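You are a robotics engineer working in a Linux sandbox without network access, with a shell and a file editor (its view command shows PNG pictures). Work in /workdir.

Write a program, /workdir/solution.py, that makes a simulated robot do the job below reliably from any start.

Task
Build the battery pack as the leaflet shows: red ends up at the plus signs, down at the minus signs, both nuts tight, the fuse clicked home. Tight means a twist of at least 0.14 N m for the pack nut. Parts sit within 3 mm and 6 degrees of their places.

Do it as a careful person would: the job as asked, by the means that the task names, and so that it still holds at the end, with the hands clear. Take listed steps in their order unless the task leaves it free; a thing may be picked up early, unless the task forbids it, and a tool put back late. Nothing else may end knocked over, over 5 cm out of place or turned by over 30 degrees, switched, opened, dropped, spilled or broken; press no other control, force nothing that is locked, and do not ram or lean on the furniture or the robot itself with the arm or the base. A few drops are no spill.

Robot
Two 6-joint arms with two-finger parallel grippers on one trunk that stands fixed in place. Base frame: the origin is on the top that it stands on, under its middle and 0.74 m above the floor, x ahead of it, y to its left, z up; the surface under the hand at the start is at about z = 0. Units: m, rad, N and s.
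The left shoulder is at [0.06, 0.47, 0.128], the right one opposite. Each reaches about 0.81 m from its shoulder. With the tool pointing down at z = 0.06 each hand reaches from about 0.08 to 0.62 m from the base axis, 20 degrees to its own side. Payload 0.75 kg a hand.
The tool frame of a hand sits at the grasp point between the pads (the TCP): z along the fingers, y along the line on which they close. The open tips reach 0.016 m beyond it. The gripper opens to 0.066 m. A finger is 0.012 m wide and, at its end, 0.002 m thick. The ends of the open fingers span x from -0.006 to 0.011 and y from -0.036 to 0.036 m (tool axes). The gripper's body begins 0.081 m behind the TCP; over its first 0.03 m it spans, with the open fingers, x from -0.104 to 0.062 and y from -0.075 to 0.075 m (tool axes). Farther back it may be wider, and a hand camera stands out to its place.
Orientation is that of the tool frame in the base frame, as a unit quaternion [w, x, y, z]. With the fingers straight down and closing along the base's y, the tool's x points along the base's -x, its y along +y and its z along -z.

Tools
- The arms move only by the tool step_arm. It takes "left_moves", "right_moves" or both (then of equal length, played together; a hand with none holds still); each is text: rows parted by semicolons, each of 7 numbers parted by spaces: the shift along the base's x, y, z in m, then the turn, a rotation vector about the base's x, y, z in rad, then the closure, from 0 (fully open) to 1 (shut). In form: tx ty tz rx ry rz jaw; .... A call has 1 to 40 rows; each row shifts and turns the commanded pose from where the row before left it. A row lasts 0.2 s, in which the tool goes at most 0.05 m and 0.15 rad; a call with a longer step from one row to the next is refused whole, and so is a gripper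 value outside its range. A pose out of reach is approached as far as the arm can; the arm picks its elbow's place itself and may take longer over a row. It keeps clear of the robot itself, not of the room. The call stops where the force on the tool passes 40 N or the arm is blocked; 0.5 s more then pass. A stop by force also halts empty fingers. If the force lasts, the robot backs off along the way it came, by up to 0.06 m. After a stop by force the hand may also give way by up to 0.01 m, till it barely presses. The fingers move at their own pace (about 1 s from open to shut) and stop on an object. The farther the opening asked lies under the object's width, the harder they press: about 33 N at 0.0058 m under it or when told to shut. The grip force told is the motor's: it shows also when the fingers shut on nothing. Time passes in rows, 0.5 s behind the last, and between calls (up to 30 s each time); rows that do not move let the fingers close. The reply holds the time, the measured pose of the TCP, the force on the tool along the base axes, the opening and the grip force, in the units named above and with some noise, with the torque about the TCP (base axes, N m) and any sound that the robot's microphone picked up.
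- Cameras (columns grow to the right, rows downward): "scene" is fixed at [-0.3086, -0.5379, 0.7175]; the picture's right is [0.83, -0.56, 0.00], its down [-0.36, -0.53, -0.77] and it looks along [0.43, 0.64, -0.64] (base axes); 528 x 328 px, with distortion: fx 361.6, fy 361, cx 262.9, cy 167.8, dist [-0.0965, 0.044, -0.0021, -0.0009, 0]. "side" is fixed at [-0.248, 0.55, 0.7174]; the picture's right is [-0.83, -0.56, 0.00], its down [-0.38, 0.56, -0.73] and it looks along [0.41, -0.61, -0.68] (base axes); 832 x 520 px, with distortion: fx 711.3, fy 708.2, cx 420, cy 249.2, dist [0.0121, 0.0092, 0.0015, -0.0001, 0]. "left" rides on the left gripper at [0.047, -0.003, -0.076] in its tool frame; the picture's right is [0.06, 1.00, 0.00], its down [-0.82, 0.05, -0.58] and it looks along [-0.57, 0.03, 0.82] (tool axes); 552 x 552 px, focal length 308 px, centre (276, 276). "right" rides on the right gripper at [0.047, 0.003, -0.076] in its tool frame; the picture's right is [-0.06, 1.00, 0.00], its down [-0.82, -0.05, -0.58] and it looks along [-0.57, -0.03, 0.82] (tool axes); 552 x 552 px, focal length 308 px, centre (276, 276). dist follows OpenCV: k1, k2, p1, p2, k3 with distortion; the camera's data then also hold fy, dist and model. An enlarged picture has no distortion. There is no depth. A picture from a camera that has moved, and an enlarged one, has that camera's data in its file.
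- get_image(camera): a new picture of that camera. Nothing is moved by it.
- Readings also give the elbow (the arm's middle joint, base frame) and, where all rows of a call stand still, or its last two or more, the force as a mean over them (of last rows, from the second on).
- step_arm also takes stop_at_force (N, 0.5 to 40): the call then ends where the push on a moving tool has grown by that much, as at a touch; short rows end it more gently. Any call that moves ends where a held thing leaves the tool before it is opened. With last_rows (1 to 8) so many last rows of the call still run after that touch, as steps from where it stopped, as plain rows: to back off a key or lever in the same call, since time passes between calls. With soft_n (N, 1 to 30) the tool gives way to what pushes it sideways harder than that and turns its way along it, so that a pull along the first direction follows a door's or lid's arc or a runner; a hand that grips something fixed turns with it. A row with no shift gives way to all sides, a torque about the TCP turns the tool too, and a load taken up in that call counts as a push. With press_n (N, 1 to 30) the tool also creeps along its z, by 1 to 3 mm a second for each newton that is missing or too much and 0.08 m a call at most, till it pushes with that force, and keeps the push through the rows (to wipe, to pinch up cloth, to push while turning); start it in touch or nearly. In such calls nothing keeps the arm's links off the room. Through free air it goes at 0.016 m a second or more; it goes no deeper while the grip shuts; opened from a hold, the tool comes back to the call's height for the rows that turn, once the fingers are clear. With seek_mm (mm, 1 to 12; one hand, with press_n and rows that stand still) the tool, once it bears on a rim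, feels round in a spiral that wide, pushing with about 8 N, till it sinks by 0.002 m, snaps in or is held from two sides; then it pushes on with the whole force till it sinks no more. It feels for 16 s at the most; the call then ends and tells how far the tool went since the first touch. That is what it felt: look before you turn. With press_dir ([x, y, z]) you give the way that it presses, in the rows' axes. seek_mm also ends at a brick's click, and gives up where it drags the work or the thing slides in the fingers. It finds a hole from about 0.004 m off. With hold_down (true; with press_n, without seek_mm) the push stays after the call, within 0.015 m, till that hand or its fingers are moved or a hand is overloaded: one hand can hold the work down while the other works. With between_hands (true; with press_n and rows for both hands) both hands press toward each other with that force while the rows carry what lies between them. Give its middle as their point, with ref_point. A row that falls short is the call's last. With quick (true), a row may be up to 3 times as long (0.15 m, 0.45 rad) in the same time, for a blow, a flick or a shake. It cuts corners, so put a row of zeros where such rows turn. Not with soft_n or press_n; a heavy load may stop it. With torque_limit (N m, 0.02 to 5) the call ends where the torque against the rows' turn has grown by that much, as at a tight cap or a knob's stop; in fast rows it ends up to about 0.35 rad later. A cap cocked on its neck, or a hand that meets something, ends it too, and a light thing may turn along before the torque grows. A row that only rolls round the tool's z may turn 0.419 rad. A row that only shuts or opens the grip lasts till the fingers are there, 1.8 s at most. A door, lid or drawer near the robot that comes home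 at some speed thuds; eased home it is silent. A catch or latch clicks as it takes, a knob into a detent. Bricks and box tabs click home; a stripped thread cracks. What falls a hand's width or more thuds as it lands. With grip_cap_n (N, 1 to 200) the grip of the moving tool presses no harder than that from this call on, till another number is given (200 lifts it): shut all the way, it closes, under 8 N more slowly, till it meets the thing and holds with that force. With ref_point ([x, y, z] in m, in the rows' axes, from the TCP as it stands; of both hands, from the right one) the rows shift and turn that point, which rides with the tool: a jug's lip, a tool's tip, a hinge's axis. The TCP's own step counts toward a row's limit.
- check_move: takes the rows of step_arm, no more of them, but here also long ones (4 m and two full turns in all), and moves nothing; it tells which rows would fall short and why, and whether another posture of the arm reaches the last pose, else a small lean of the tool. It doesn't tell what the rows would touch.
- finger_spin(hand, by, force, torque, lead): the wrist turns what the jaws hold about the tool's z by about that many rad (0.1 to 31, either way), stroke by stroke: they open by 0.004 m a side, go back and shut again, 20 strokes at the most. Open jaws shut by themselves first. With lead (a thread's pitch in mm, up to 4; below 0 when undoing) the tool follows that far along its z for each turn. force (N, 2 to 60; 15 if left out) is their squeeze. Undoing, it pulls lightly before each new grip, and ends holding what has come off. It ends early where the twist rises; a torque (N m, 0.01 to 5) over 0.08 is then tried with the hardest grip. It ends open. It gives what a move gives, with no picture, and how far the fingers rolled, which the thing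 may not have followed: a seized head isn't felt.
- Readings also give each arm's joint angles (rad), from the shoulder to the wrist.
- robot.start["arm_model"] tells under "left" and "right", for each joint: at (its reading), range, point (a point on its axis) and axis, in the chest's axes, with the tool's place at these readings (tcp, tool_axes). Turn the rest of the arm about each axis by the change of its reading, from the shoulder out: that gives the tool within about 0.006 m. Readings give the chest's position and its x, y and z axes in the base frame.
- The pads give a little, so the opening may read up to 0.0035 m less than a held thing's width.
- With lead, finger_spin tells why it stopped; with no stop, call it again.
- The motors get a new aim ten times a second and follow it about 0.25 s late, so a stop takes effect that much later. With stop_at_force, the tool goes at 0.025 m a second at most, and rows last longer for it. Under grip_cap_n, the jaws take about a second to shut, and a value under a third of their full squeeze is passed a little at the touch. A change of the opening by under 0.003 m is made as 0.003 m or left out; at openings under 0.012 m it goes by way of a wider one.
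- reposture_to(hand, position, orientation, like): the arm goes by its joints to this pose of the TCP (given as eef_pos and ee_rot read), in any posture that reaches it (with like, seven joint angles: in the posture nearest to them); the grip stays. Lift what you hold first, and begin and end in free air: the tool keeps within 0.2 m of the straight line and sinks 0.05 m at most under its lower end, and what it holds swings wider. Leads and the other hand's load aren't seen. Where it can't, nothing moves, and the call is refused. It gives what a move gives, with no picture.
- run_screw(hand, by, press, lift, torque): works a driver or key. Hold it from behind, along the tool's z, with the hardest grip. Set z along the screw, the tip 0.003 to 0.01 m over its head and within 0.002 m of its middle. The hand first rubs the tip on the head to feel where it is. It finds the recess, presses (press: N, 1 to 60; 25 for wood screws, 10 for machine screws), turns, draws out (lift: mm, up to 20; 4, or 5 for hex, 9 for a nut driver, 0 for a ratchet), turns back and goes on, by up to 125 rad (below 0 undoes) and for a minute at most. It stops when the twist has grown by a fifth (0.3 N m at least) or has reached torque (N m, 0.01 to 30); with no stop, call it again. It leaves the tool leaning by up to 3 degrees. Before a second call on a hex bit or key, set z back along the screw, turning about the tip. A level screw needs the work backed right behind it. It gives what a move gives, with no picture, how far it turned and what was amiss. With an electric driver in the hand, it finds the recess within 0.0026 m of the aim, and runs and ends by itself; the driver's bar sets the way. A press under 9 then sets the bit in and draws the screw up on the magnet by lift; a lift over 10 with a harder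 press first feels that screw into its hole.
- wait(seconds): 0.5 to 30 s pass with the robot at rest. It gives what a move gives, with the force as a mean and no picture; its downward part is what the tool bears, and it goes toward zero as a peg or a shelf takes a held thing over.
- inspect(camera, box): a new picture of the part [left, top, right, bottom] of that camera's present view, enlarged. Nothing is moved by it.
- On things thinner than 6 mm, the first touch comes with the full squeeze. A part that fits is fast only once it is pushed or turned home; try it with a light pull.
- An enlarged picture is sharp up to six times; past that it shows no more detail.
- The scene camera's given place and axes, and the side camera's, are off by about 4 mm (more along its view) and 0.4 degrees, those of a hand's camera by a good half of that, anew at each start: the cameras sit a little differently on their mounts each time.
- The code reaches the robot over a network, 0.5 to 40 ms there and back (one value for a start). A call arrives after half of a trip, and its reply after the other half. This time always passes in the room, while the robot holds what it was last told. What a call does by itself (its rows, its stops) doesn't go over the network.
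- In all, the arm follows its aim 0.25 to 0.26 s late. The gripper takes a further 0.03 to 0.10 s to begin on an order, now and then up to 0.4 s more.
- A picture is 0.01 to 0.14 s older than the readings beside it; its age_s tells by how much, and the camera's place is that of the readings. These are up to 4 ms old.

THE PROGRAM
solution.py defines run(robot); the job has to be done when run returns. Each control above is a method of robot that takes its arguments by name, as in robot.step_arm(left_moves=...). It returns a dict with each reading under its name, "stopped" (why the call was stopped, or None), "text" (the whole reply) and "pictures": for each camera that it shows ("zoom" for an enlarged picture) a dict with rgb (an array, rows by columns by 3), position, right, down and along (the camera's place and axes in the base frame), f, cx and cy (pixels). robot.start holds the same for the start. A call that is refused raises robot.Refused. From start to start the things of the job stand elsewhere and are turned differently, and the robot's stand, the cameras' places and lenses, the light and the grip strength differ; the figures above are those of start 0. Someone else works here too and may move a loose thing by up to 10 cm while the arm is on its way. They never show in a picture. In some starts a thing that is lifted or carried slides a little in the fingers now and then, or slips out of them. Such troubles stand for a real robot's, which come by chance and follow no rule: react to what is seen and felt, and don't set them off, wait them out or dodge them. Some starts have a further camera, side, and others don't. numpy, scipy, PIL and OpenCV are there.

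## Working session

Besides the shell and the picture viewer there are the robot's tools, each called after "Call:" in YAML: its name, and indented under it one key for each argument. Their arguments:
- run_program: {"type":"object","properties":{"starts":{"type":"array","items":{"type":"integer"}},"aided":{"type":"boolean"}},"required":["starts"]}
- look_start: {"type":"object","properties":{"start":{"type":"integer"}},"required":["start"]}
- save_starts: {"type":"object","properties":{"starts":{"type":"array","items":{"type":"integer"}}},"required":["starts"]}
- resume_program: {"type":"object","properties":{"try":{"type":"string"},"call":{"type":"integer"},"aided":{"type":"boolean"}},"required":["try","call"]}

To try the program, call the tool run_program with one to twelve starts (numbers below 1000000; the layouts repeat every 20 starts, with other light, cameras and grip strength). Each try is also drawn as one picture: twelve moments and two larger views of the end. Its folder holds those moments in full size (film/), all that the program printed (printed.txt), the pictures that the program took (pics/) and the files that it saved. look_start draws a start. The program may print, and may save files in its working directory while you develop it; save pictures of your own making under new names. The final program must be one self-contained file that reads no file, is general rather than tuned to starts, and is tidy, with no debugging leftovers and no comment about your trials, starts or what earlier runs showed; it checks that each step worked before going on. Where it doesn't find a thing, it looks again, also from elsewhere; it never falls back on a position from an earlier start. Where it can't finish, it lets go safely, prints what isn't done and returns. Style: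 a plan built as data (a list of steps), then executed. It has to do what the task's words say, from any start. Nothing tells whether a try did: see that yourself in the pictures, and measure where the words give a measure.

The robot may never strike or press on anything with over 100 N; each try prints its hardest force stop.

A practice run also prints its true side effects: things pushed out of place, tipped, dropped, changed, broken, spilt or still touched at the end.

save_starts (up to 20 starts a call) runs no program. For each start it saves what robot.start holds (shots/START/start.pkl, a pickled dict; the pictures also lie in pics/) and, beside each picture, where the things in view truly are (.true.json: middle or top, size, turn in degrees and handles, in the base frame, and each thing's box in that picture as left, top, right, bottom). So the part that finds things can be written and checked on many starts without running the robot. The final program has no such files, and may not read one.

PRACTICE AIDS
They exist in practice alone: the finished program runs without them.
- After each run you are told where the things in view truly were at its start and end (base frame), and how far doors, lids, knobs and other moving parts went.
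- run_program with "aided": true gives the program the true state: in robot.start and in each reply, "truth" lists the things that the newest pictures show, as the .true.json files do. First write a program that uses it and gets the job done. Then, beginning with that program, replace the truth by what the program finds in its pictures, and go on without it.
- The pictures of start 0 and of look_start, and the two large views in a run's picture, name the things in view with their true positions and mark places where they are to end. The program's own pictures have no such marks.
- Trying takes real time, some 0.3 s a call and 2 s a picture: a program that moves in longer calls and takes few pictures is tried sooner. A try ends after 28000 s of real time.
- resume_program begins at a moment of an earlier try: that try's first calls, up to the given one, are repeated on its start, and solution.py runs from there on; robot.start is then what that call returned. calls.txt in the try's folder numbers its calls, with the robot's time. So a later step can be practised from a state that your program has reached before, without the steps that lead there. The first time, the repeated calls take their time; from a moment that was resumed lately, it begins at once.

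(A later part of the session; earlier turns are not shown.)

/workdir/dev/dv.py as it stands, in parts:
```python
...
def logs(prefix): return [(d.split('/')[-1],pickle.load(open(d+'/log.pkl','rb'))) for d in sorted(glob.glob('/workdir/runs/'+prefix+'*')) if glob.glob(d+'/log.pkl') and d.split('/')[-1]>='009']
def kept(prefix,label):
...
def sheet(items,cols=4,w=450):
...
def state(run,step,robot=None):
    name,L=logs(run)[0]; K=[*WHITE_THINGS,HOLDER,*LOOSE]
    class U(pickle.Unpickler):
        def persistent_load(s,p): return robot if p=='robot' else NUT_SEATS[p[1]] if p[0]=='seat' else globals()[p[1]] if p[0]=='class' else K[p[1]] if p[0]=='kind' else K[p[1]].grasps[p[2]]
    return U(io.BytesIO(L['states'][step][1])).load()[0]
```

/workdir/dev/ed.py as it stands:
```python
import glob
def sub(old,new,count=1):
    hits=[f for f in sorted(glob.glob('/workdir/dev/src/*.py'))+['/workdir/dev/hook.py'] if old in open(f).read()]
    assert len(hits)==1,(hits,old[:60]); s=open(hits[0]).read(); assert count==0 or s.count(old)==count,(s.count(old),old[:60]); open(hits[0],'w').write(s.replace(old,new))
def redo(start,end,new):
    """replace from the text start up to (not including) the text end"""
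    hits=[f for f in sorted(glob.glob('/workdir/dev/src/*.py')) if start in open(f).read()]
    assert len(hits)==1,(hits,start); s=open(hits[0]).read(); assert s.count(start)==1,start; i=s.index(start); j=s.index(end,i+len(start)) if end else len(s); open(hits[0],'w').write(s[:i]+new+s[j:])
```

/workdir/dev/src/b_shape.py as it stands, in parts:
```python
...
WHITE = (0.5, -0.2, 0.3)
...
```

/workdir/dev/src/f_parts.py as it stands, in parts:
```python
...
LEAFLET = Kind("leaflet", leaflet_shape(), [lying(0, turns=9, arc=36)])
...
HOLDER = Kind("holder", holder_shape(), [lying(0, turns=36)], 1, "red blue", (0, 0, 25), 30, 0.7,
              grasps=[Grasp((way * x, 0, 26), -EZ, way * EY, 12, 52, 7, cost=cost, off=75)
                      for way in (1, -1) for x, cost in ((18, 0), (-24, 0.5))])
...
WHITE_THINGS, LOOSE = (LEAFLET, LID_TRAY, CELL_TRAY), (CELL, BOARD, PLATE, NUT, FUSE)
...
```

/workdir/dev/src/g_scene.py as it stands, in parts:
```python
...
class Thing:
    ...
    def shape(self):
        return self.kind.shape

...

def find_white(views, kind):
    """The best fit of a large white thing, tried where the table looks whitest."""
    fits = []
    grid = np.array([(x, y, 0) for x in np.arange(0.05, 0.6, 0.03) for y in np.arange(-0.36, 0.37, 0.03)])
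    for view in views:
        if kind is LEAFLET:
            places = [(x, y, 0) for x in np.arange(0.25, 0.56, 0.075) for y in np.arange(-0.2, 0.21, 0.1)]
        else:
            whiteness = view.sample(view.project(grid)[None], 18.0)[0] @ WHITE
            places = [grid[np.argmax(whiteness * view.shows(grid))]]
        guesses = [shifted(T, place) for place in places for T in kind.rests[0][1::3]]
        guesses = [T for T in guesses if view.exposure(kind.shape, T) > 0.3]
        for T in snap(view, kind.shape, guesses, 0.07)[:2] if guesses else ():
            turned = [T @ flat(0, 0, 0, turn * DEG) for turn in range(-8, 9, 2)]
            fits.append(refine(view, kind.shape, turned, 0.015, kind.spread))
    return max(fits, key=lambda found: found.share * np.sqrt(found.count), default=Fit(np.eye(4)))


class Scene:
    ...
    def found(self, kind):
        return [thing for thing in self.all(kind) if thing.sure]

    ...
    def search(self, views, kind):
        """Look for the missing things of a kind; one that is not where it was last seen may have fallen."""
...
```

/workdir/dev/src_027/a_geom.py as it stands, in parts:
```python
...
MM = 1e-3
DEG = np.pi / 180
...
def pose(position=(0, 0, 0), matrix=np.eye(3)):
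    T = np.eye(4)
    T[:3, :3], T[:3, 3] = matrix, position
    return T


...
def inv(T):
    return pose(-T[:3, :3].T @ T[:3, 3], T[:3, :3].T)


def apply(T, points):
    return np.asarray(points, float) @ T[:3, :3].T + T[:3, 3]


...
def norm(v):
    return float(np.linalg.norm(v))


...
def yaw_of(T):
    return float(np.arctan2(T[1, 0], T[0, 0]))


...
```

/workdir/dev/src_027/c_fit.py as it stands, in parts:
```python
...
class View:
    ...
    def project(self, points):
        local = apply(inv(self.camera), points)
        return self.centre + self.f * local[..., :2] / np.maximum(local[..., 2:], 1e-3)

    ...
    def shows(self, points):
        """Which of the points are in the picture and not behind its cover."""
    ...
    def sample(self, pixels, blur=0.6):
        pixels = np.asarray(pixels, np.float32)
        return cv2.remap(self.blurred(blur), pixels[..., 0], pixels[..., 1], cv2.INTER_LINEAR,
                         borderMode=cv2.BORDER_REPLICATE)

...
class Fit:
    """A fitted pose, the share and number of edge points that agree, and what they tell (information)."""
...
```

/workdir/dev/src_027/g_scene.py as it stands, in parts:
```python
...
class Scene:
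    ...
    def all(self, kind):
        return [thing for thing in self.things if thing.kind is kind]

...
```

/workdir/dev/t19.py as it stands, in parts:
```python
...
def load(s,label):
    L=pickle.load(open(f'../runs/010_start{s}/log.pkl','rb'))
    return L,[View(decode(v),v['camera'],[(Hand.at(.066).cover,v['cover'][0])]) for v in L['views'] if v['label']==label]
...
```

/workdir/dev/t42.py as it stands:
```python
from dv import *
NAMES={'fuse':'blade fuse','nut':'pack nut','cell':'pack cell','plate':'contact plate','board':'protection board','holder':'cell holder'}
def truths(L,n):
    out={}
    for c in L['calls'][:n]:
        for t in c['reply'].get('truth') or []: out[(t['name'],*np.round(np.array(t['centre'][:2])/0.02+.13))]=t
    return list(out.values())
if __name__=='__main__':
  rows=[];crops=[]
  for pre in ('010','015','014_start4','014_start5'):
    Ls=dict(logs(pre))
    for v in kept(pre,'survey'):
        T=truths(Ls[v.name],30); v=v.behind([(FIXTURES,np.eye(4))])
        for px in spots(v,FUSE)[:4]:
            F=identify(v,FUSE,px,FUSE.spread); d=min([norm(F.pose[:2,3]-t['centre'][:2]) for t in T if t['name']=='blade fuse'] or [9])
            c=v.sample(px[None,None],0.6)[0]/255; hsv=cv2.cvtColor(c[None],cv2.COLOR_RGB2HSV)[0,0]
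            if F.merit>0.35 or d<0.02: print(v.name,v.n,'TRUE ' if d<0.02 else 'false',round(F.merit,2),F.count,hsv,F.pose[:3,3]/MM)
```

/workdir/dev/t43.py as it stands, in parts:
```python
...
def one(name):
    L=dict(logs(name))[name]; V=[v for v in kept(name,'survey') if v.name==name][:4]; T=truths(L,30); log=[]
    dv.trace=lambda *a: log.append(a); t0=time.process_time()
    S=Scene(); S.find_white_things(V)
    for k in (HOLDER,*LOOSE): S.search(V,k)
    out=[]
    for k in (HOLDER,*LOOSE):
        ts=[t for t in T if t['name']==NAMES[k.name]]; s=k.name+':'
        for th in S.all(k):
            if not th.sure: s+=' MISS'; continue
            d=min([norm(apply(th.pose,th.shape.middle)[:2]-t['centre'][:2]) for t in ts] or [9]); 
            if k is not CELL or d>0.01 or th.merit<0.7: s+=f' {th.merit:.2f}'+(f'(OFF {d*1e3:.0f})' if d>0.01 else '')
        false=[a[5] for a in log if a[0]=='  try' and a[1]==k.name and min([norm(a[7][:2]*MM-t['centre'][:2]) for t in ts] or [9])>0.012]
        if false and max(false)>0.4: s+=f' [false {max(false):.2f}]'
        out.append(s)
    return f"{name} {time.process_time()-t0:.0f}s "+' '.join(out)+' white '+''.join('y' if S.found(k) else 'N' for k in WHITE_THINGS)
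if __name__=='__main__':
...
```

View /workdir/dev/t.png

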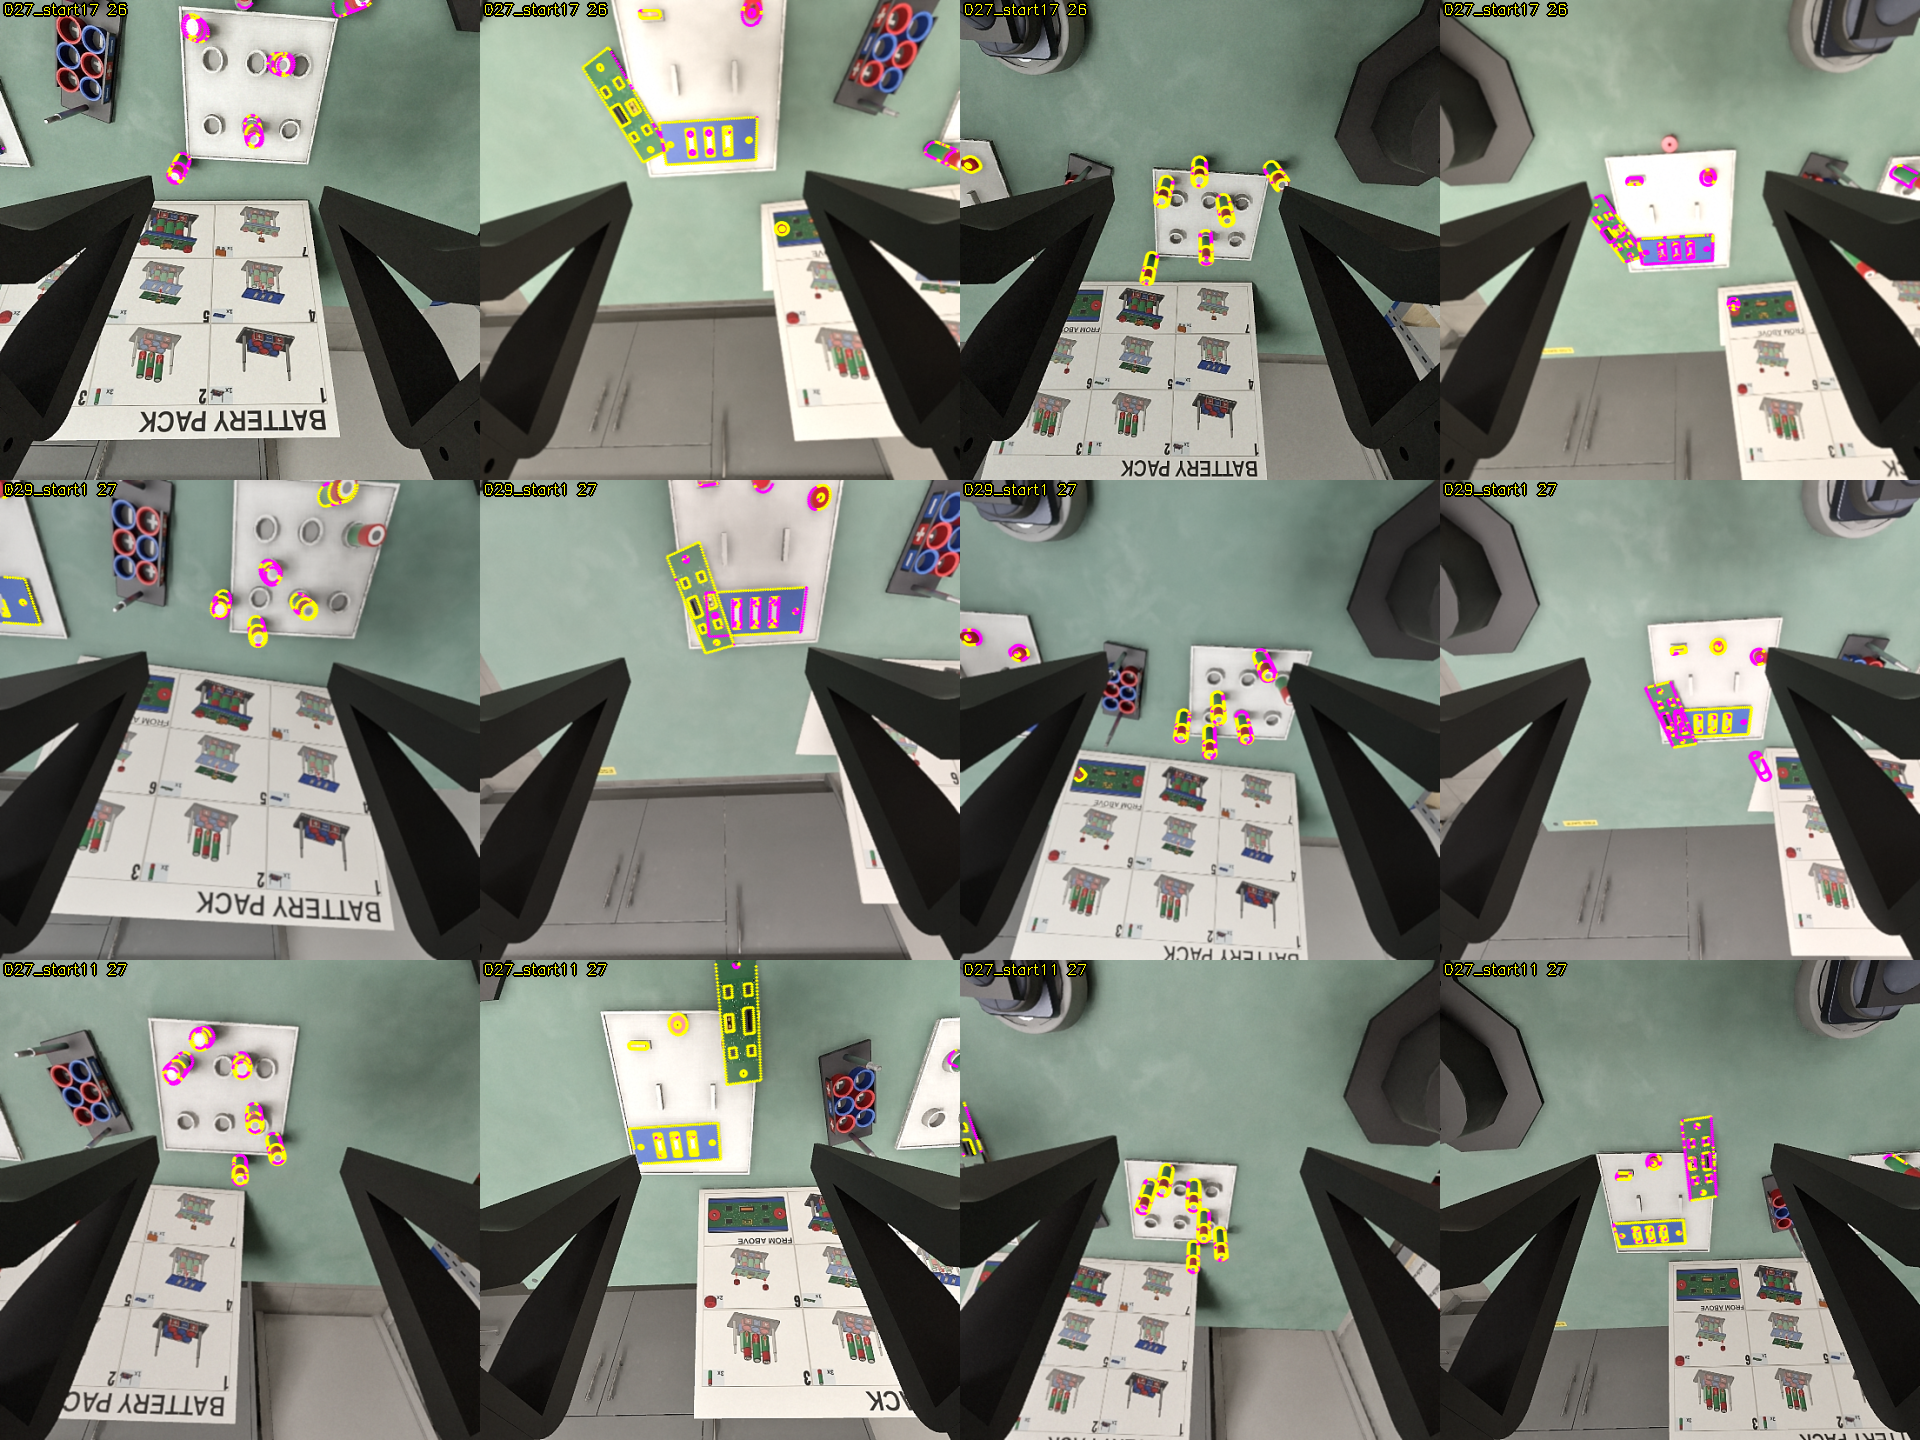

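```bash
cd /workdir/dev; cat > t65.py <<'E'
from dv import *
import dv,multiprocessing as mp
from t42 import NAMES,truths
dv.trace=lambda *a: None
def one(name):
    L=dict(logs(name))[name]; V=[v for v in kept(name,'survey') if v.name==name][:4]; T=truths(L,30)
    F=find_white(V,LEAFLET); t=[t for t in T if 'leaflet' in t['name']]
    return name,F,t,V
if __name__=='__main__':
    names=[d.split('/')[-1] for p in sys.argv[1:] for d in sorted(glob.glob('/workdir/runs/'+p+'*'))]
    for name,F,t,V in mp.Pool(2).imap(one,names):
        print(name,round(F.share,2),F.count,(F.pose[:3,3]/MM).round(),round(yaw_of(F.pose)/DEG,1),[(np.round(apply(inv(F.pose),x['centre'])/MM),x['yaw'],x['size']) for x in t])
E
python t65.py 027 029 | cut -c1-200
```

```text
027_start11 1.0 77 [442. -20.  -1.] -2.0 [(array([ 85.,   1., 134.]), -92.0, [0.42, 0.193, 0.265])]
027_start12 1.0 59 [456.  62.  -0.] 0.2 [(array([ 90.,  -9., 133.]), -91.0, [0.42, 0.193, 0.265])]
027_start13 0.97 61 [453.  87.  -0.] 2.5 [(array([ 88.,  -1., 133.]), -87.0, [0.42, 0.193, 0.265])]
027_start14 0.98 63 [391. 203.  -1.] 1.0 [(array([ 94., -21., 134.]), -89.0, [0.42, 0.193, 0.265])]
027_start16 0.86 54 [408. 100.  -0.] -1.3 [(array([ 87.,  -4., 133.]), -91.0, [0.42, 0.193, 0.265])]
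027_start17 0.88 57 [393. 184.  -1.] 3.4 [(array([ 87., -92., 134.]), -87.0, [0.42, 0.193, 0.265])]
027_start18 0.98 55 [400.  46.  -0.] -1.2 [(array([ 82.,  -7., 133.]), -92.0, [0.42, 0.193, 0.265])]
027_start19 1.0 70 [406.   2.  -0.] 4.3 [(array([ 85.,  -3., 133.]), -86.0, [0.42, 0.193, 0.265])]
027_start2 1.0 83 [337.  23.  -3.] -4.0 [(array([ 90.,   8., 137.]), -93.0, [0.42, 0.193, 0.265])]
027_start3 0.97 74 [330. -11.   1.] 4.5 [(array([ 96.,  -5., 131.]), -86.0, [0.42, 0.193, 0.265])]
027_start4 0.94 68 [387. 160.  -1.] -3.1 [(array([ 95., -12., 134.]), -92.0, [0.42, 0.193, 0.265])]
027_start8 0.92 84 [345. -18.  -2.] -2.0 [(array([ 98.,  -1., 135.]), -93.0, [0.42, 0.193, 0.265])]
029_start0 1.0 69 [287.  32.  -0.] -0.6 [(array([ 94.,  -0., 133.]), -91.0, [0.42, 0.193, 0.265])]
029_start1 0.97 66 [387. 210.  -1.] -4.5 [(array([ 98., -42., 134.]), -95.0, [0.42, 0.193, 0.265])]
029_start10 1.0 80 [495.  -3.   2.] -2.8 [(array([ 94.,  -8., 130.]), -93.0, [0.42, 0.193, 0.265])]
029_start12 1.0 59 [455.  62.  -0.] 0.2 [(array([ 91.,  -9., 133.]), -91.0, [0.42, 0.193, 0.265])]
029_start15 1.0 71 [390.  -6.  -1.] -2.7 [(array([ 90.,   5., 134.]), -92.0, [0.42, 0.193, 0.265])]
029_start16 0.74 65 [408. 102.  -1.] -1.6 [(array([ 87.,  -6., 134.]), -91.0, [0.42, 0.193, 0.265])]
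029_start2 1.0 83 [336.  23.  -3.] -4.0 [(array([ 90.,   8., 137.]), -93.0, [0.42, 0.193, 0.265])]
029_start5 0.78 75 [442. 127.   2.] -0.1 [(array([ 87.,  -1., 131.]), -90.0, [0.42, 0.193, 0.265])]
029_start6 0.94 62 [386. 200.  -1.] -2.3 [(array([ 99., -73., 134.]), -93.0, [0.42, 0.193, 0.265])]
029_start7 0.94 66 [451.  90.  -0.] 4.5 [(array([ 83.,  -7., 133.]), -86.0, [0.42, 0.193, 0.265])]
029_start8 0.97 61 [348. -12.  -3.] -3.0 [(array([ 95.,  -7., 136.]), -93.0, [0.42, 0.193, 0.265])]
029_start9 1.0 76 [453.   1.   2.] 2.8 [(array([ 84.,  -2., 131.]), -89.0, [0.42, 0.193, 0.265])]
```

```bash
cd /workdir/dev; cat > e10.py <<'E'
from ed import *
sub('''    return max(fits, key=lambda found: found.share * np.sqrt(found.count), default=Fit(np.eye(4)))
''','''    found = max(fits, key=lambda found: found.share * np.sqrt(found.count), default=Fit(np.eye(4)))
    if kind is LEAFLET:
        found.pose = centre_leaflet(views, found.pose)
    return found
''')
sub('''def find_white(views, kind):''','''def centre_leaflet(views, T):
    """Slide the leaflet along its foot to where all pictures show it white, since its ruled lines pass for its sides."""
    ys, profile = np.arange(-0.45, 0.451, 0.005), 0
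    for view, z in itertools.product(views, (0.01, 0.02, 0.03, 0.04, 0.05, 0.06)):
        points = apply(T, [(0.7 * z, y, z) for y in ys])
        whiteness = view.sample(view.project(points)[None], 1.5)[0] @ WHITE
        profile += view.shows(points) * np.clip(whiteness / np.percentile(view.rgb @ WHITE, 95) - 0.7, -0.2, 0.2)
    return T @ pose((0, max(ys[42:-42], key=lambda y: np.sum(profile[np.abs(ys - y) < 0.21]) - 10 * abs(y)), 0))


def find_white(views, kind):''')
E
python e10.py; python t65.py 027 029 | cut -c1-120
```

```text
027_start11 1.0 77 [442. -20.  -1.] -2.0 [(array([ 85.,   1., 134.]), -92.0, [0.42, 0.193, 0.265])]
027_start12 1.0 59 [456.  57.   0.] 0.2 [(array([ 90.,  -4., 133.]), -91.0, [0.42, 0.193, 0.265])]
027_start13 0.97 61 [453.  87.  -0.] 2.5 [(array([ 88.,  -1., 133.]), -87.0, [0.42, 0.193, 0.265])]
027_start14 0.98 63 [389. 313.  -1.] 1.0 [(array([  94., -131.,  134.]), -89.0, [0.42, 0.193, 0.265])]
027_start16 0.86 54 [414. 340.  -0.] -1.3 [(array([  87., -244.,  133.]), -91.0, [0.42, 0.193, 0.265])]
027_start17 0.88 57 [384. 328.  -1.] 3.4 [(array([  87., -237.,  134.]), -87.0, [0.42, 0.193, 0.265])]
027_start18 0.98 55 [400.  46.  -0.] -1.2 [(array([ 82.,  -7., 133.]), -92.0, [0.42, 0.193, 0.265])]
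027_start19 1.0 70 [406.   2.  -0.] 4.3 [(array([ 85.,  -3., 133.]), -86.0, [0.42, 0.193, 0.265])]
027_start2 1.0 83 [337.  23.  -3.] -4.0 [(array([ 90.,   8., 137.]), -93.0, [0.42, 0.193, 0.265])]
027_start3 0.97 74 [330. -11.   1.] 4.5 [(array([ 96.,  -5., 131.]), -86.0, [0.42, 0.193, 0.265])]
027_start4 0.94 68 [393. 274.  -1.] -3.1 [(array([  95., -127.,  134.]), -92.0, [0.42, 0.193, 0.265])]
027_start8 0.92 84 [345. -13.  -2.] -2.0 [(array([ 98.,  -6., 135.]), -93.0, [0.42, 0.193, 0.265])]
029_start0 1.0 69 [287.  32.  -0.] -0.6 [(array([ 94.,  -0., 133.]), -91.0, [0.42, 0.193, 0.265])]
029_start1 0.97 66 [403. 415.  -1.] -4.5 [(array([  98., -247.,  134.]), -95.0, [0.42, 0.193, 0.265])]
029_start10 1.0 80 [495.  -3.   2.] -2.8 [(array([ 94.,  -8., 130.]), -93.0, [0.42, 0.193, 0.265])]
029_start12 1.0 59 [455.  57.  -0.] 0.2 [(array([ 91.,  -4., 133.]), -91.0, [0.42, 0.193, 0.265])]
029_start15 1.0 71 [390.  -6.  -1.] -2.7 [(array([ 90.,   5., 134.]), -92.0, [0.42, 0.193, 0.265])]
029_start16 0.74 65 [414. 337.  -1.] -1.6 [(array([  87., -241.,  134.]), -91.0, [0.42, 0.193, 0.265])]
029_start2 1.0 83 [336.  23.  -3.] -4.0 [(array([ 90.,   8., 137.]), -93.0, [0.42, 0.193, 0.265])]
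029_start5 0.78 75 [442. 362.   1.] -0.1 [(array([  87., -236.,  131.]), -90.0, [0.42, 0.193, 0.265])]
029_start6 0.94 62 [388. 260.  -1.] -2.3 [(array([  99., -133.,  134.]), -93.0, [0.42, 0.193, 0.265])]
029_start7 0.94 66 [452.  85.  -0.] 4.5 [(array([ 83.,  -2., 133.]), -86.0, [0.42, 0.193, 0.265])]
029_start8 0.97 61 [348. -12.  -3.] -3.0 [(array([ 95.,  -7., 136.]), -93.0, [0.42, 0.193, 0.265])]
029_start9 1.0 76 [453.   1.   2.] 2.8 [(array([ 84.,  -2., 131.]), -89.0, [0.42, 0.193, 0.265])]
```

```bash
cd /workdir/dev; cat > e11.py <<'E'
from ed import *
redo('def centre_leaflet(views, T):','def find_white(views, kind):','''def centre_leaflet(views, T):
    """Slide the leaflet to where all pictures show its foot against the table, since its ruled lines pass for its sides."""
    ys, profile = np.arange(-0.45, 0.451, 0.005), 0
    for view in views:
        points = apply(T, [[(x, y, z) for y in ys] for x, z in ((-0.012, 0), (0.004, 0.006), (0.008, 0.012))])
        table, *face = view.sample(view.project(points), 1.5) @ WHITE
        profile += view.shows(points[0]) * np.clip(np.max(face, axis=0) / (table + 1) - 1.2, -0.2, 0.2)
    return T @ pose((0, max(ys[42:-42], key=lambda y: np.sum(profile[np.abs(ys - y) < 0.21]) - 5 * abs(y)), 0))


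''')
E
python e11.py; python t65.py 027 029 | cut -c1-100
```

```text
027_start11 1.0 77 [442. -20.  -1.] -2.0 [(array([ 85.,   1., 134.]), -92.0, [0.42, 0.193, 0.265])]
027_start12 1.0 59 [456.  62.  -0.] 0.2 [(array([ 90.,  -9., 133.]), -91.0, [0.42, 0.193, 0.265])]
027_start13 0.97 61 [453.  87.  -0.] 2.5 [(array([ 88.,  -1., 133.]), -87.0, [0.42, 0.193, 0.265])]
027_start14 0.98 63 [391. 178.  -1.] 1.0 [(array([ 94.,   4., 134.]), -89.0, [0.42, 0.193, 0.265])]
027_start16 0.86 54 [408. 100.  -0.] -1.3 [(array([ 87.,  -4., 133.]), -91.0, [0.42, 0.193, 0.265])]
027_start17 0.88 57 [398.  89.  -1.] 3.4 [(array([ 87.,   3., 134.]), -87.0, [0.42, 0.193, 0.265])]
027_start18 0.98 55 [400.  41.   0.] -1.2 [(array([ 82.,  -2., 133.]), -92.0, [0.42, 0.193, 0.265])]
027_start19 1.0 70 [406.   2.  -0.] 4.3 [(array([ 85.,  -3., 133.]), -86.0, [0.42, 0.193, 0.265])]
027_start2 1.0 83 [337.  23.  -3.] -4.0 [(array([ 90.,   8., 137.]), -93.0, [0.42, 0.193, 0.265])]
027_start3 0.97 74 [330. -11.   1.] 4.5 [(array([ 96.,  -5., 131.]), -86.0, [0.42, 0.193, 0.265])]
027_start4 0.94 68 [386. 140.  -1.] -3.1 [(array([ 95.,   8., 134.]), -92.0, [0.42, 0.193, 0.265])]
027_start8 0.92 84 [345. -13.  -2.] -2.0 [(array([ 98.,  -6., 135.]), -93.0, [0.42, 0.193, 0.265])]
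029_start0 1.0 69 [287.  32.  -0.] -0.6 [(array([ 94.,  -0., 133.]), -91.0, [0.42, 0.193, 0.265])]
029_start1 0.97 66 [384. 165.  -1.] -4.5 [(array([ 98.,   3., 134.]), -95.0, [0.42, 0.193, 0.265])]
029_start10 1.0 80 [495.  -3.   2.] -2.8 [(array([ 94.,  -8., 130.]), -93.0, [0.42, 0.193, 0.265])]
029_start12 1.0 59 [455.  62.  -0.] 0.2 [(array([ 91.,  -9., 133.]), -91.0, [0.42, 0.193, 0.265])]
029_start15 1.0 71 [390.  -6.  -1.] -2.7 [(array([ 90.,   5., 134.]), -92.0, [0.42, 0.193, 0.265])]
029_start16 0.74 65 [408. 102.  -1.] -1.6 [(array([ 87.,  -6., 134.]), -91.0, [0.42, 0.193, 0.265])]
029_start2 1.0 83 [336.  23.  -3.] -4.0 [(array([ 90.,   8., 137.]), -93.0, [0.42, 0.193, 0.265])]
029_start5 0.78 75 [442. 122.   2.] -0.1 [(array([ 87.,   4., 131.]), -90.0, [0.42, 0.193, 0.265])]
029_start6 0.94 62 [383. 125.  -1.] -2.3 [(array([ 99.,   2., 134.]), -93.0, [0.42, 0.193, 0.265])]
029_start7 0.94 66 [451.  90.  -0.] 4.5 [(array([ 83.,  -7., 133.]), -86.0, [0.42, 0.193, 0.265])]
029_start8 0.97 61 [348. -12.  -3.] -3.0 [(array([ 95.,  -7., 136.]), -93.0, [0.42, 0.193, 0.265])]
029_start9 1.0 76 [453.   1.   2.] 2.8 [(array([ 84.,  -2., 131.]), -89.0, [0.42, 0.193, 0.265])]
```

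```bash
cd /workdir/dev; cat > t66.py <<'E'
from dv import *
import dv,time,multiprocessing as mp
from t42 import NAMES
dv.trace=lambda *a: None
def fresh(name,step):
    job=state(name,step); S=job.scene; S.misses=[]
    for t in S.things: t.fallen=t.pose is None and t.kind in LOOSE; t.merit=0
    return job,S
def one(name):
    job,S=fresh(name,3); V=[v for v in kept(name,'over') if v.name==name]; t0=time.process_time()
    T=list({(t['name'],*np.round(t['centre'],2)):t for v in V for t in v.truth}.values())
    was={t:t.fallen for t in S.things}
    for t in S.things: t.sure=t.sure and t.kind in WHITE_THINGS
    for k in (HOLDER,*LOOSE): S.search(V,k)
    out=[]
    def rep(th):
        ts=[t for t in T if t['name']==NAMES[th.kind.name]]
        m=apply(th.pose,th.shape.middle); t=min(ts,key=lambda t:norm(m-t['centre']),default=None)
        if t is None: return f'{th}:{th.merit:.2f} NOTRUTH'
        return f"{th}:{th.merit:.2f} d{norm((m-t['centre'])[:2])*1e3:.0f},{(m-t['centre'])[2]*1e3:.0f} tilt {np.arccos(np.clip(th.pose[2,2],-1,1))/DEG:.0f}/{t['tilt']:.0f}"
    for th in S.things:
        if th.kind in LOOSE and (was[th] or th.fallen or not th.sure): out.append(rep(th) if th.sure else f'{th}:MISS')
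    s=f"{name} {time.process_time()-t0:.0f}s "+' | '.join(out); items=[]; near=[]
    for v in kept(name,'near'):
        if v.name!=name: continue
        t=v.rec['thing']; k=[k for k in LOOSE if NAMES[k.name]==t['name']][0]
        th=min(S.all(k),key=lambda o: norm(apply(o.pose,o.shape.middle)-t['centre']) if o.sure else 0.03); old=th.pose,th.sure,[(o,o.sure,o.pose) for o in S.all(k)]
        th.sure=False; th.fallen=True; S.search([v],k)
        got=[o for o,su,p in old[2] if o.sure and o.pose is not p]
        near.append(' '.join(rep(o) for o in got) or f'{th}:MISS'); items.append((v,[(o.shape,o.pose) for o in got]))
    return s+'\n      near '+' | '.join(near),items
if __name__=='__main__':
    names=[d.split('/')[-1] for p in sys.argv[1:] for d in sorted(glob.glob('/workdir/runs/'+p))]; A=[]
    for r,items in mp.Pool(2).imap(one,names):
        print(r,flush=True)
        for v,_ in items: v.blurs={}
        A+=items
    pickle.dump(A,open('/tmp/near.pkl','wb'))
E
time python t66.py '029*' | cut -c1-420
```

```text
Still running in the background as job /tmp/bash_jobs.1000/f61a2d0f26ca (pid 8942).
```

```bash
cat /tmp/bash_jobs.1000/f61a2d0f26ca/stdout /tmp/bash_jobs.1000/f61a2d0f26ca/stderr
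```

```text
029_start0 143s cell:0.77 d2,0 tilt 88/90 | cell:0.54 d2,-1 tilt 0/0 | cell:0.66 d2,-2 tilt 1/0 | board:0.94 d0,-2 tilt 8/8 | plate:0.89 d1,-2 tilt 1/0 | nut:0.68 d147,25 tilt 110/90 | nut:0.66 d138,31 tilt 116/90 | fuse:0.78 d7,-2 tilt 89/90
      near cell:0.71 d10,-25 tilt 90/0 | cell:0.63 d3,-2 tilt 89/90 | fuse:0.70 d7,1 tilt 103/90 | fuse:0.68 d6,-2 tilt 101/90 | nut:MISS | nut:0.60 d1,3 tilt 88/90
029_start1 131s cell:0.64 d4,-2 tilt 2/0 | cell:0.68 d122,-22 tilt 90/0 | cell:0.67 d5,-2 tilt 1/0 | cell:0.66 d7,-1 tilt 3/0 | board:0.89 d4,-5 tilt 8/8 | plate:0.92 d5,-1 tilt 2/0 | nut:0.85 d4,-10 tilt 7/0 | nut:0.85 d4,-10 tilt 7/0 | fuse:MISS
      near fuse:0.74 d9,7 tilt 88/90 | fuse:0.69 d8,2 tilt 94/90 | nut:MISS | nut:MISS | nut:0.83 d6,-1 tilt 2/0 | nut:0.83 d6,-1 tilt 2/0
029_start10 137s cell:0.67 d9,-15 tilt 108/96 | cell:0.69 d136,-1 tilt 105/0 | board:0.64 d6,-1 tilt 2/3 | plate:0.79 d3,-7 tilt 9/10 | nut:0.85 d7,-10 tilt 43/38 | nut:0.85 d7,-7 tilt 4/180 | fuse:0.75 d273,-0 tilt 78/90
      near cell:MISS | cell:MISS | cell:0.62 d6,-0 tilt 90/90 | cell:0.61 d6,-1 tilt 90/90 | fuse:MISS | fuse:MISS | nut:0.85 d5,-1 tilt 39/38 | nut:0.81 d4,0 tilt 39/38 | nut:0.68 d5,-4 tilt 2/180 | nut:0.62 d5,-4 tilt 2/180
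029_start12 176s cell:0.75 d353,-3 tilt 167/0 | cell:0.75 d6,2 tilt 90/90 | cell:0.70 d4,0 tilt 4/0 | board:0.84 d1,1 tilt 9/8 | plate:0.91 d1,-2 tilt 1/0 | nut:0.88 d0,-1 tilt 1/0 | nut:0.62 d176,40 tilt 44/180 | fuse:0.86 d1,0 tilt 86/90
      near cell:0.72 d3,0 tilt 90/90 | cell:0.77 d2,0 tilt 90/90 | fuse:0.78 d1,-2 tilt 82/90 | fuse:0.73 d1,5 tilt 88/90 | nut:MISS | nut:MISS | nut:0.88 d1,-1 tilt 2/0 | nut:0.87 d1,-1 tilt 1/0
029_start15 111s cell:0.74 d3,1 tilt 92/90 | board:0.84 d1,0 tilt 10/9 | plate:0.83 d3,-3 tilt 13/14 | nut:0.85 d3,-6 tilt 8/0 | fuse:0.80 d2,-12 tilt 69/112
      near cell:0.63 d2,-1 tilt 91/90 | cell:0.65 d2,-0 tilt 90/90 | cell:0.55 d44,1 tilt 93/90 | cell:0.63 d4,-2 tilt 90/90 | plate:0.90 d1,-1 tilt 14/14 | plate:0.94 d0,-1 tilt 14/14 | fuse:0.72 d2,-0 tilt 114/112 | fuse:0.74 d0,-5 tilt 87/112 | nut:0.82 d2,0 tilt 2/0 | nut:0.82 d1,-0 tilt 1/0 | nut:0.78 d1,-1 tilt 2/0 | nut:0.81 d1,-0 tilt 2/0
029_start16 115s cell:0.74 d3,0 tilt 90/90 | board:0.83 d4,-2 tilt 14/14 | nut:0.84 d3,-3 tilt 3/0 | nut:0.88 d4,-1 tilt 1/0 | fuse:0.79 d3,-7 tilt 84/90
      near cell:0.60 d39,0 tilt 88/90 | cell:0.52 d39,2 tilt 93/90 | cell:0.61 d46,2 tilt 92/90 | cell:MISS | board:0.71 d3,-0 tilt 14/14 | board:0.69 d3,-0 tilt 14/14 | fuse:0.61 d5,-4 tilt 89/90 | fuse:0.78 d4,-3 tilt 77/90 | nut:0.82 d3,-1 tilt 2/0 | nut:0.83 d4,-1 tilt 1/0 | nut:0.82 d4,-1 tilt 1/0 | nut:0.81 d4,-1 tilt 1/0
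029_start2 161s cell:0.70 d12,-21 tilt 98/87 | cell:0.70 d12,-21 tilt 98/87 | cell:0.70 d12,-21 tilt 98/87 | board:0.93 d5,-2 tilt 7/7 | plate:0.85 d4,-2 tilt 1/0 | nut:0.66 d2,-8 tilt 83/90 | nut:0.66 d2,-9 tilt 82/90 | fuse:0.84 d4,-0 tilt 83/90
      near cell:0.61 d2,-3 tilt 86/87 | cell:0.68 d3,-3 tilt 90/87 | fuse:0.70 d4,0 tilt 79/90 | fuse:0.87 d3,-2 tilt 81/90 | nut:0.75 d4,-0 tilt 90/90 | nut:0.62 d5,-2 tilt 92/90 | nut:0.74 d4,0 tilt 90/90 | nut:0.52 d4,1 tilt 91/90
029_start5 185s cell:0.65 d8,2 tilt 4/0 | cell:0.76 d8,0 tilt 89/90 | cell:0.73 d6,4 tilt 3/0 | board:0.86 d8,-5 tilt 9/9 | plate:0.92 d7,0 tilt 1/0 | nut:0.88 d7,-1 tilt 2/0 | nut:0.70 d222,26 tilt 110/90 | fuse:0.83 d9,-7 tilt 48/90
      near cell:0.62 d4,-22 tilt 90/0 | cell:0.56 d5,3 tilt 93/90 | fuse:0.63 d11,-8 tilt 1/90 | fuse:MISS | nut:0.78 d5,-1 tilt 2/0 | nut:0.75 d5,-1 tilt 2/0 | nut:0.86 d5,-1 tilt 1/0 | nut:0.82 d5,-1 tilt 1/0
029_start6 96s cell:0.74 d6,-4 tilt 97/99 | board:0.91 d4,-0 tilt 1/0 | nut:0.87 d5,3 tilt 1/0 | nut:0.85 d4,-2 tilt 3/0 | fuse:0.79 d5,-7 tilt 88/90
      near cell:0.74 d7,1 tilt 100/99 | cell:MISS | fuse:0.79 d5,-2 tilt 81/90 | fuse:0.76 d5,-4 tilt 82/90 | nut:0.85 d5,0 tilt 1/0 | nut:0.86 d4,0 tilt 0/0 | nut:0.83 d4,-1 tilt 1/0 | nut:0.83 d4,-1 tilt 1/0
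029_start7 133s cell:0.83 d4,1 tilt 0/0 | cell:0.84 d5,1 tilt 0/0 | board:0.80 d11,-4 tilt 1/0 | nut:0.68 d82,28 tilt 45/90 | nut:0.65 d8,-1 tilt 80/90 | fuse:0.81 d20,-10 tilt 70/90
      near fuse:0.75 d7,-1 tilt 91/90 | fuse:0.61 d14,5 tilt 89/90 | nut:0.62 d5,4 tilt 87/90 | nut:0.62 d6,1 tilt 90/90 | nut:0.58 d8,2 tilt 89/90 | nut:0.58 d5,4 tilt 91/90
029_start8 67s cell:0.76 d3,-3 tilt 5/0 | board:0.82 d3,-7 tilt 0/0 | plate:MISS | nut:0.83 d2,-2 tilt 3/0 | nut:0.79 d5,1 tilt 5/0 | fuse:0.84 d6,-17 tilt 46/87
      near fuse:0.83 d1,3 tilt 86/87 | fuse:0.64 d1,-2 tilt 74/87 | nut:0.78 d3,1 tilt 1/0 | nut:0.79 d3,0 tilt 1/0 | nut:0.81 d3,1 tilt 2/0 | nut:0.86 d4,1 tilt 1/0
029_start9 104s cell:0.72 d6,-2 tilt 0/0 | board:MISS | plate:0.92 d10,-1 tilt 5/5 | nut:0.88 d10,-2 tilt 2/0 | nut:0.88 d9,4 tilt 2/0 | fuse:0.87 d8,1 tilt 79/90
      near board:MISS | board:MISS | fuse:0.61 d17,7 tilt 91/90 | fuse:0.63 d10,-3 tilt 85/90 | nut:0.87 d6,1 tilt 1/0 | nut:0.82 d8,-1 tilt 1/0 | nut:0.87 d7,0 tilt 1/0 | nut:0.85 d8,-1 tilt 1/0

real	18m25.755s
user	33m53.092s
sys	0m14.490s
```

```bash
cd /workdir/dev; cat > t67.py <<'E'
from dv import *
A=pickle.load(open('/tmp/near.pkl','rb')) if 0 else None
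import __main__
A=pickle.load(open('/tmp/near.pkl','rb'))
sel=[(v,i) for v,i in A if sys.argv[1] in v.rec['thing']['name'] and v.rec['thing']['tilt']>float(sys.argv[2])]
print(len(sel)); sheet(sel[:24],6,320)
E
python t67.py nut 20
```

```text
20
```

View /workdir/dev/t.png

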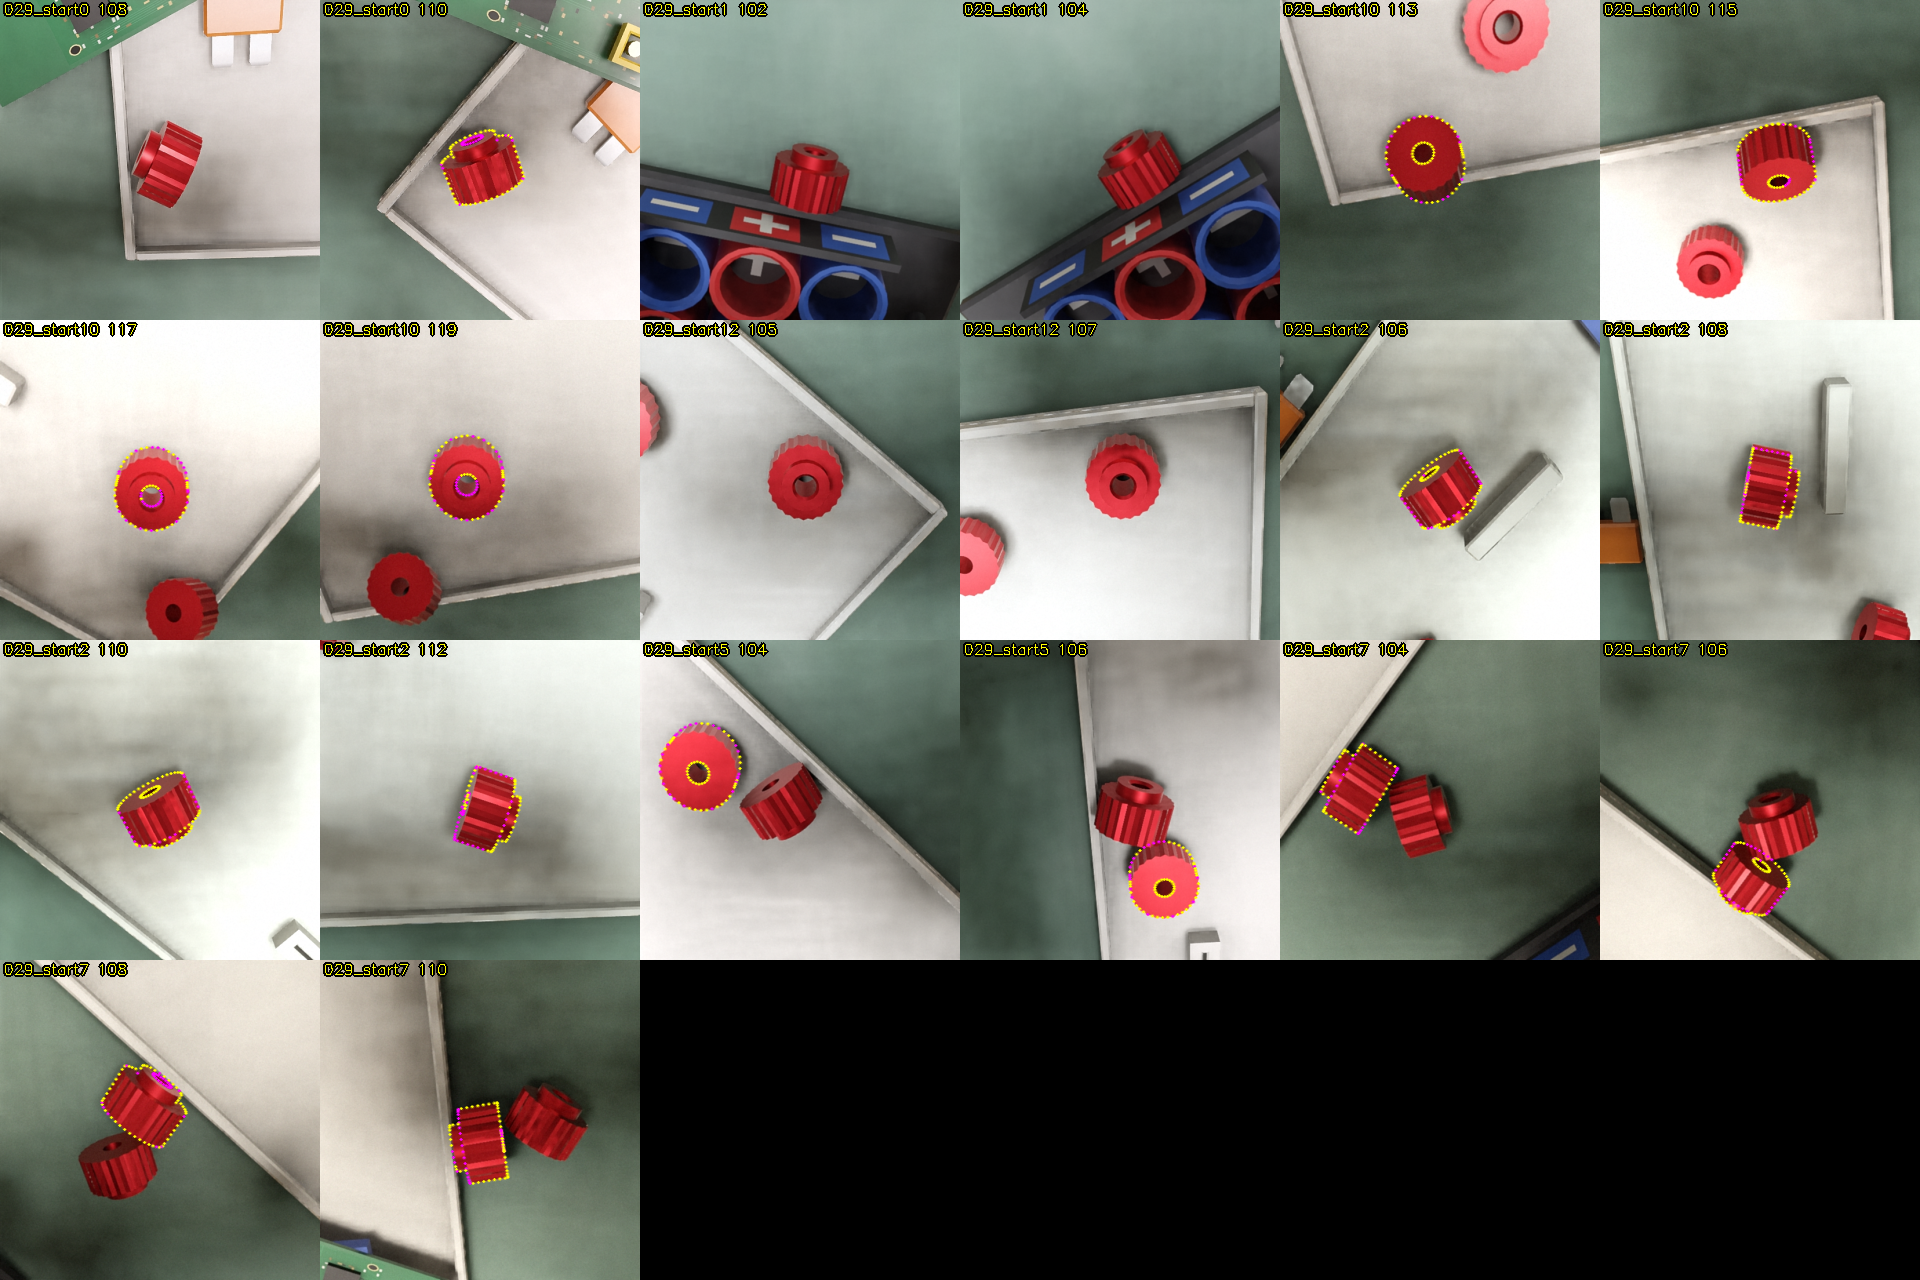

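```bash
cd /workdir/dev; python t67.py "pack cell" 20; cp t.png t2.png; python t67.py fuse 20
```

```text
22
24
```

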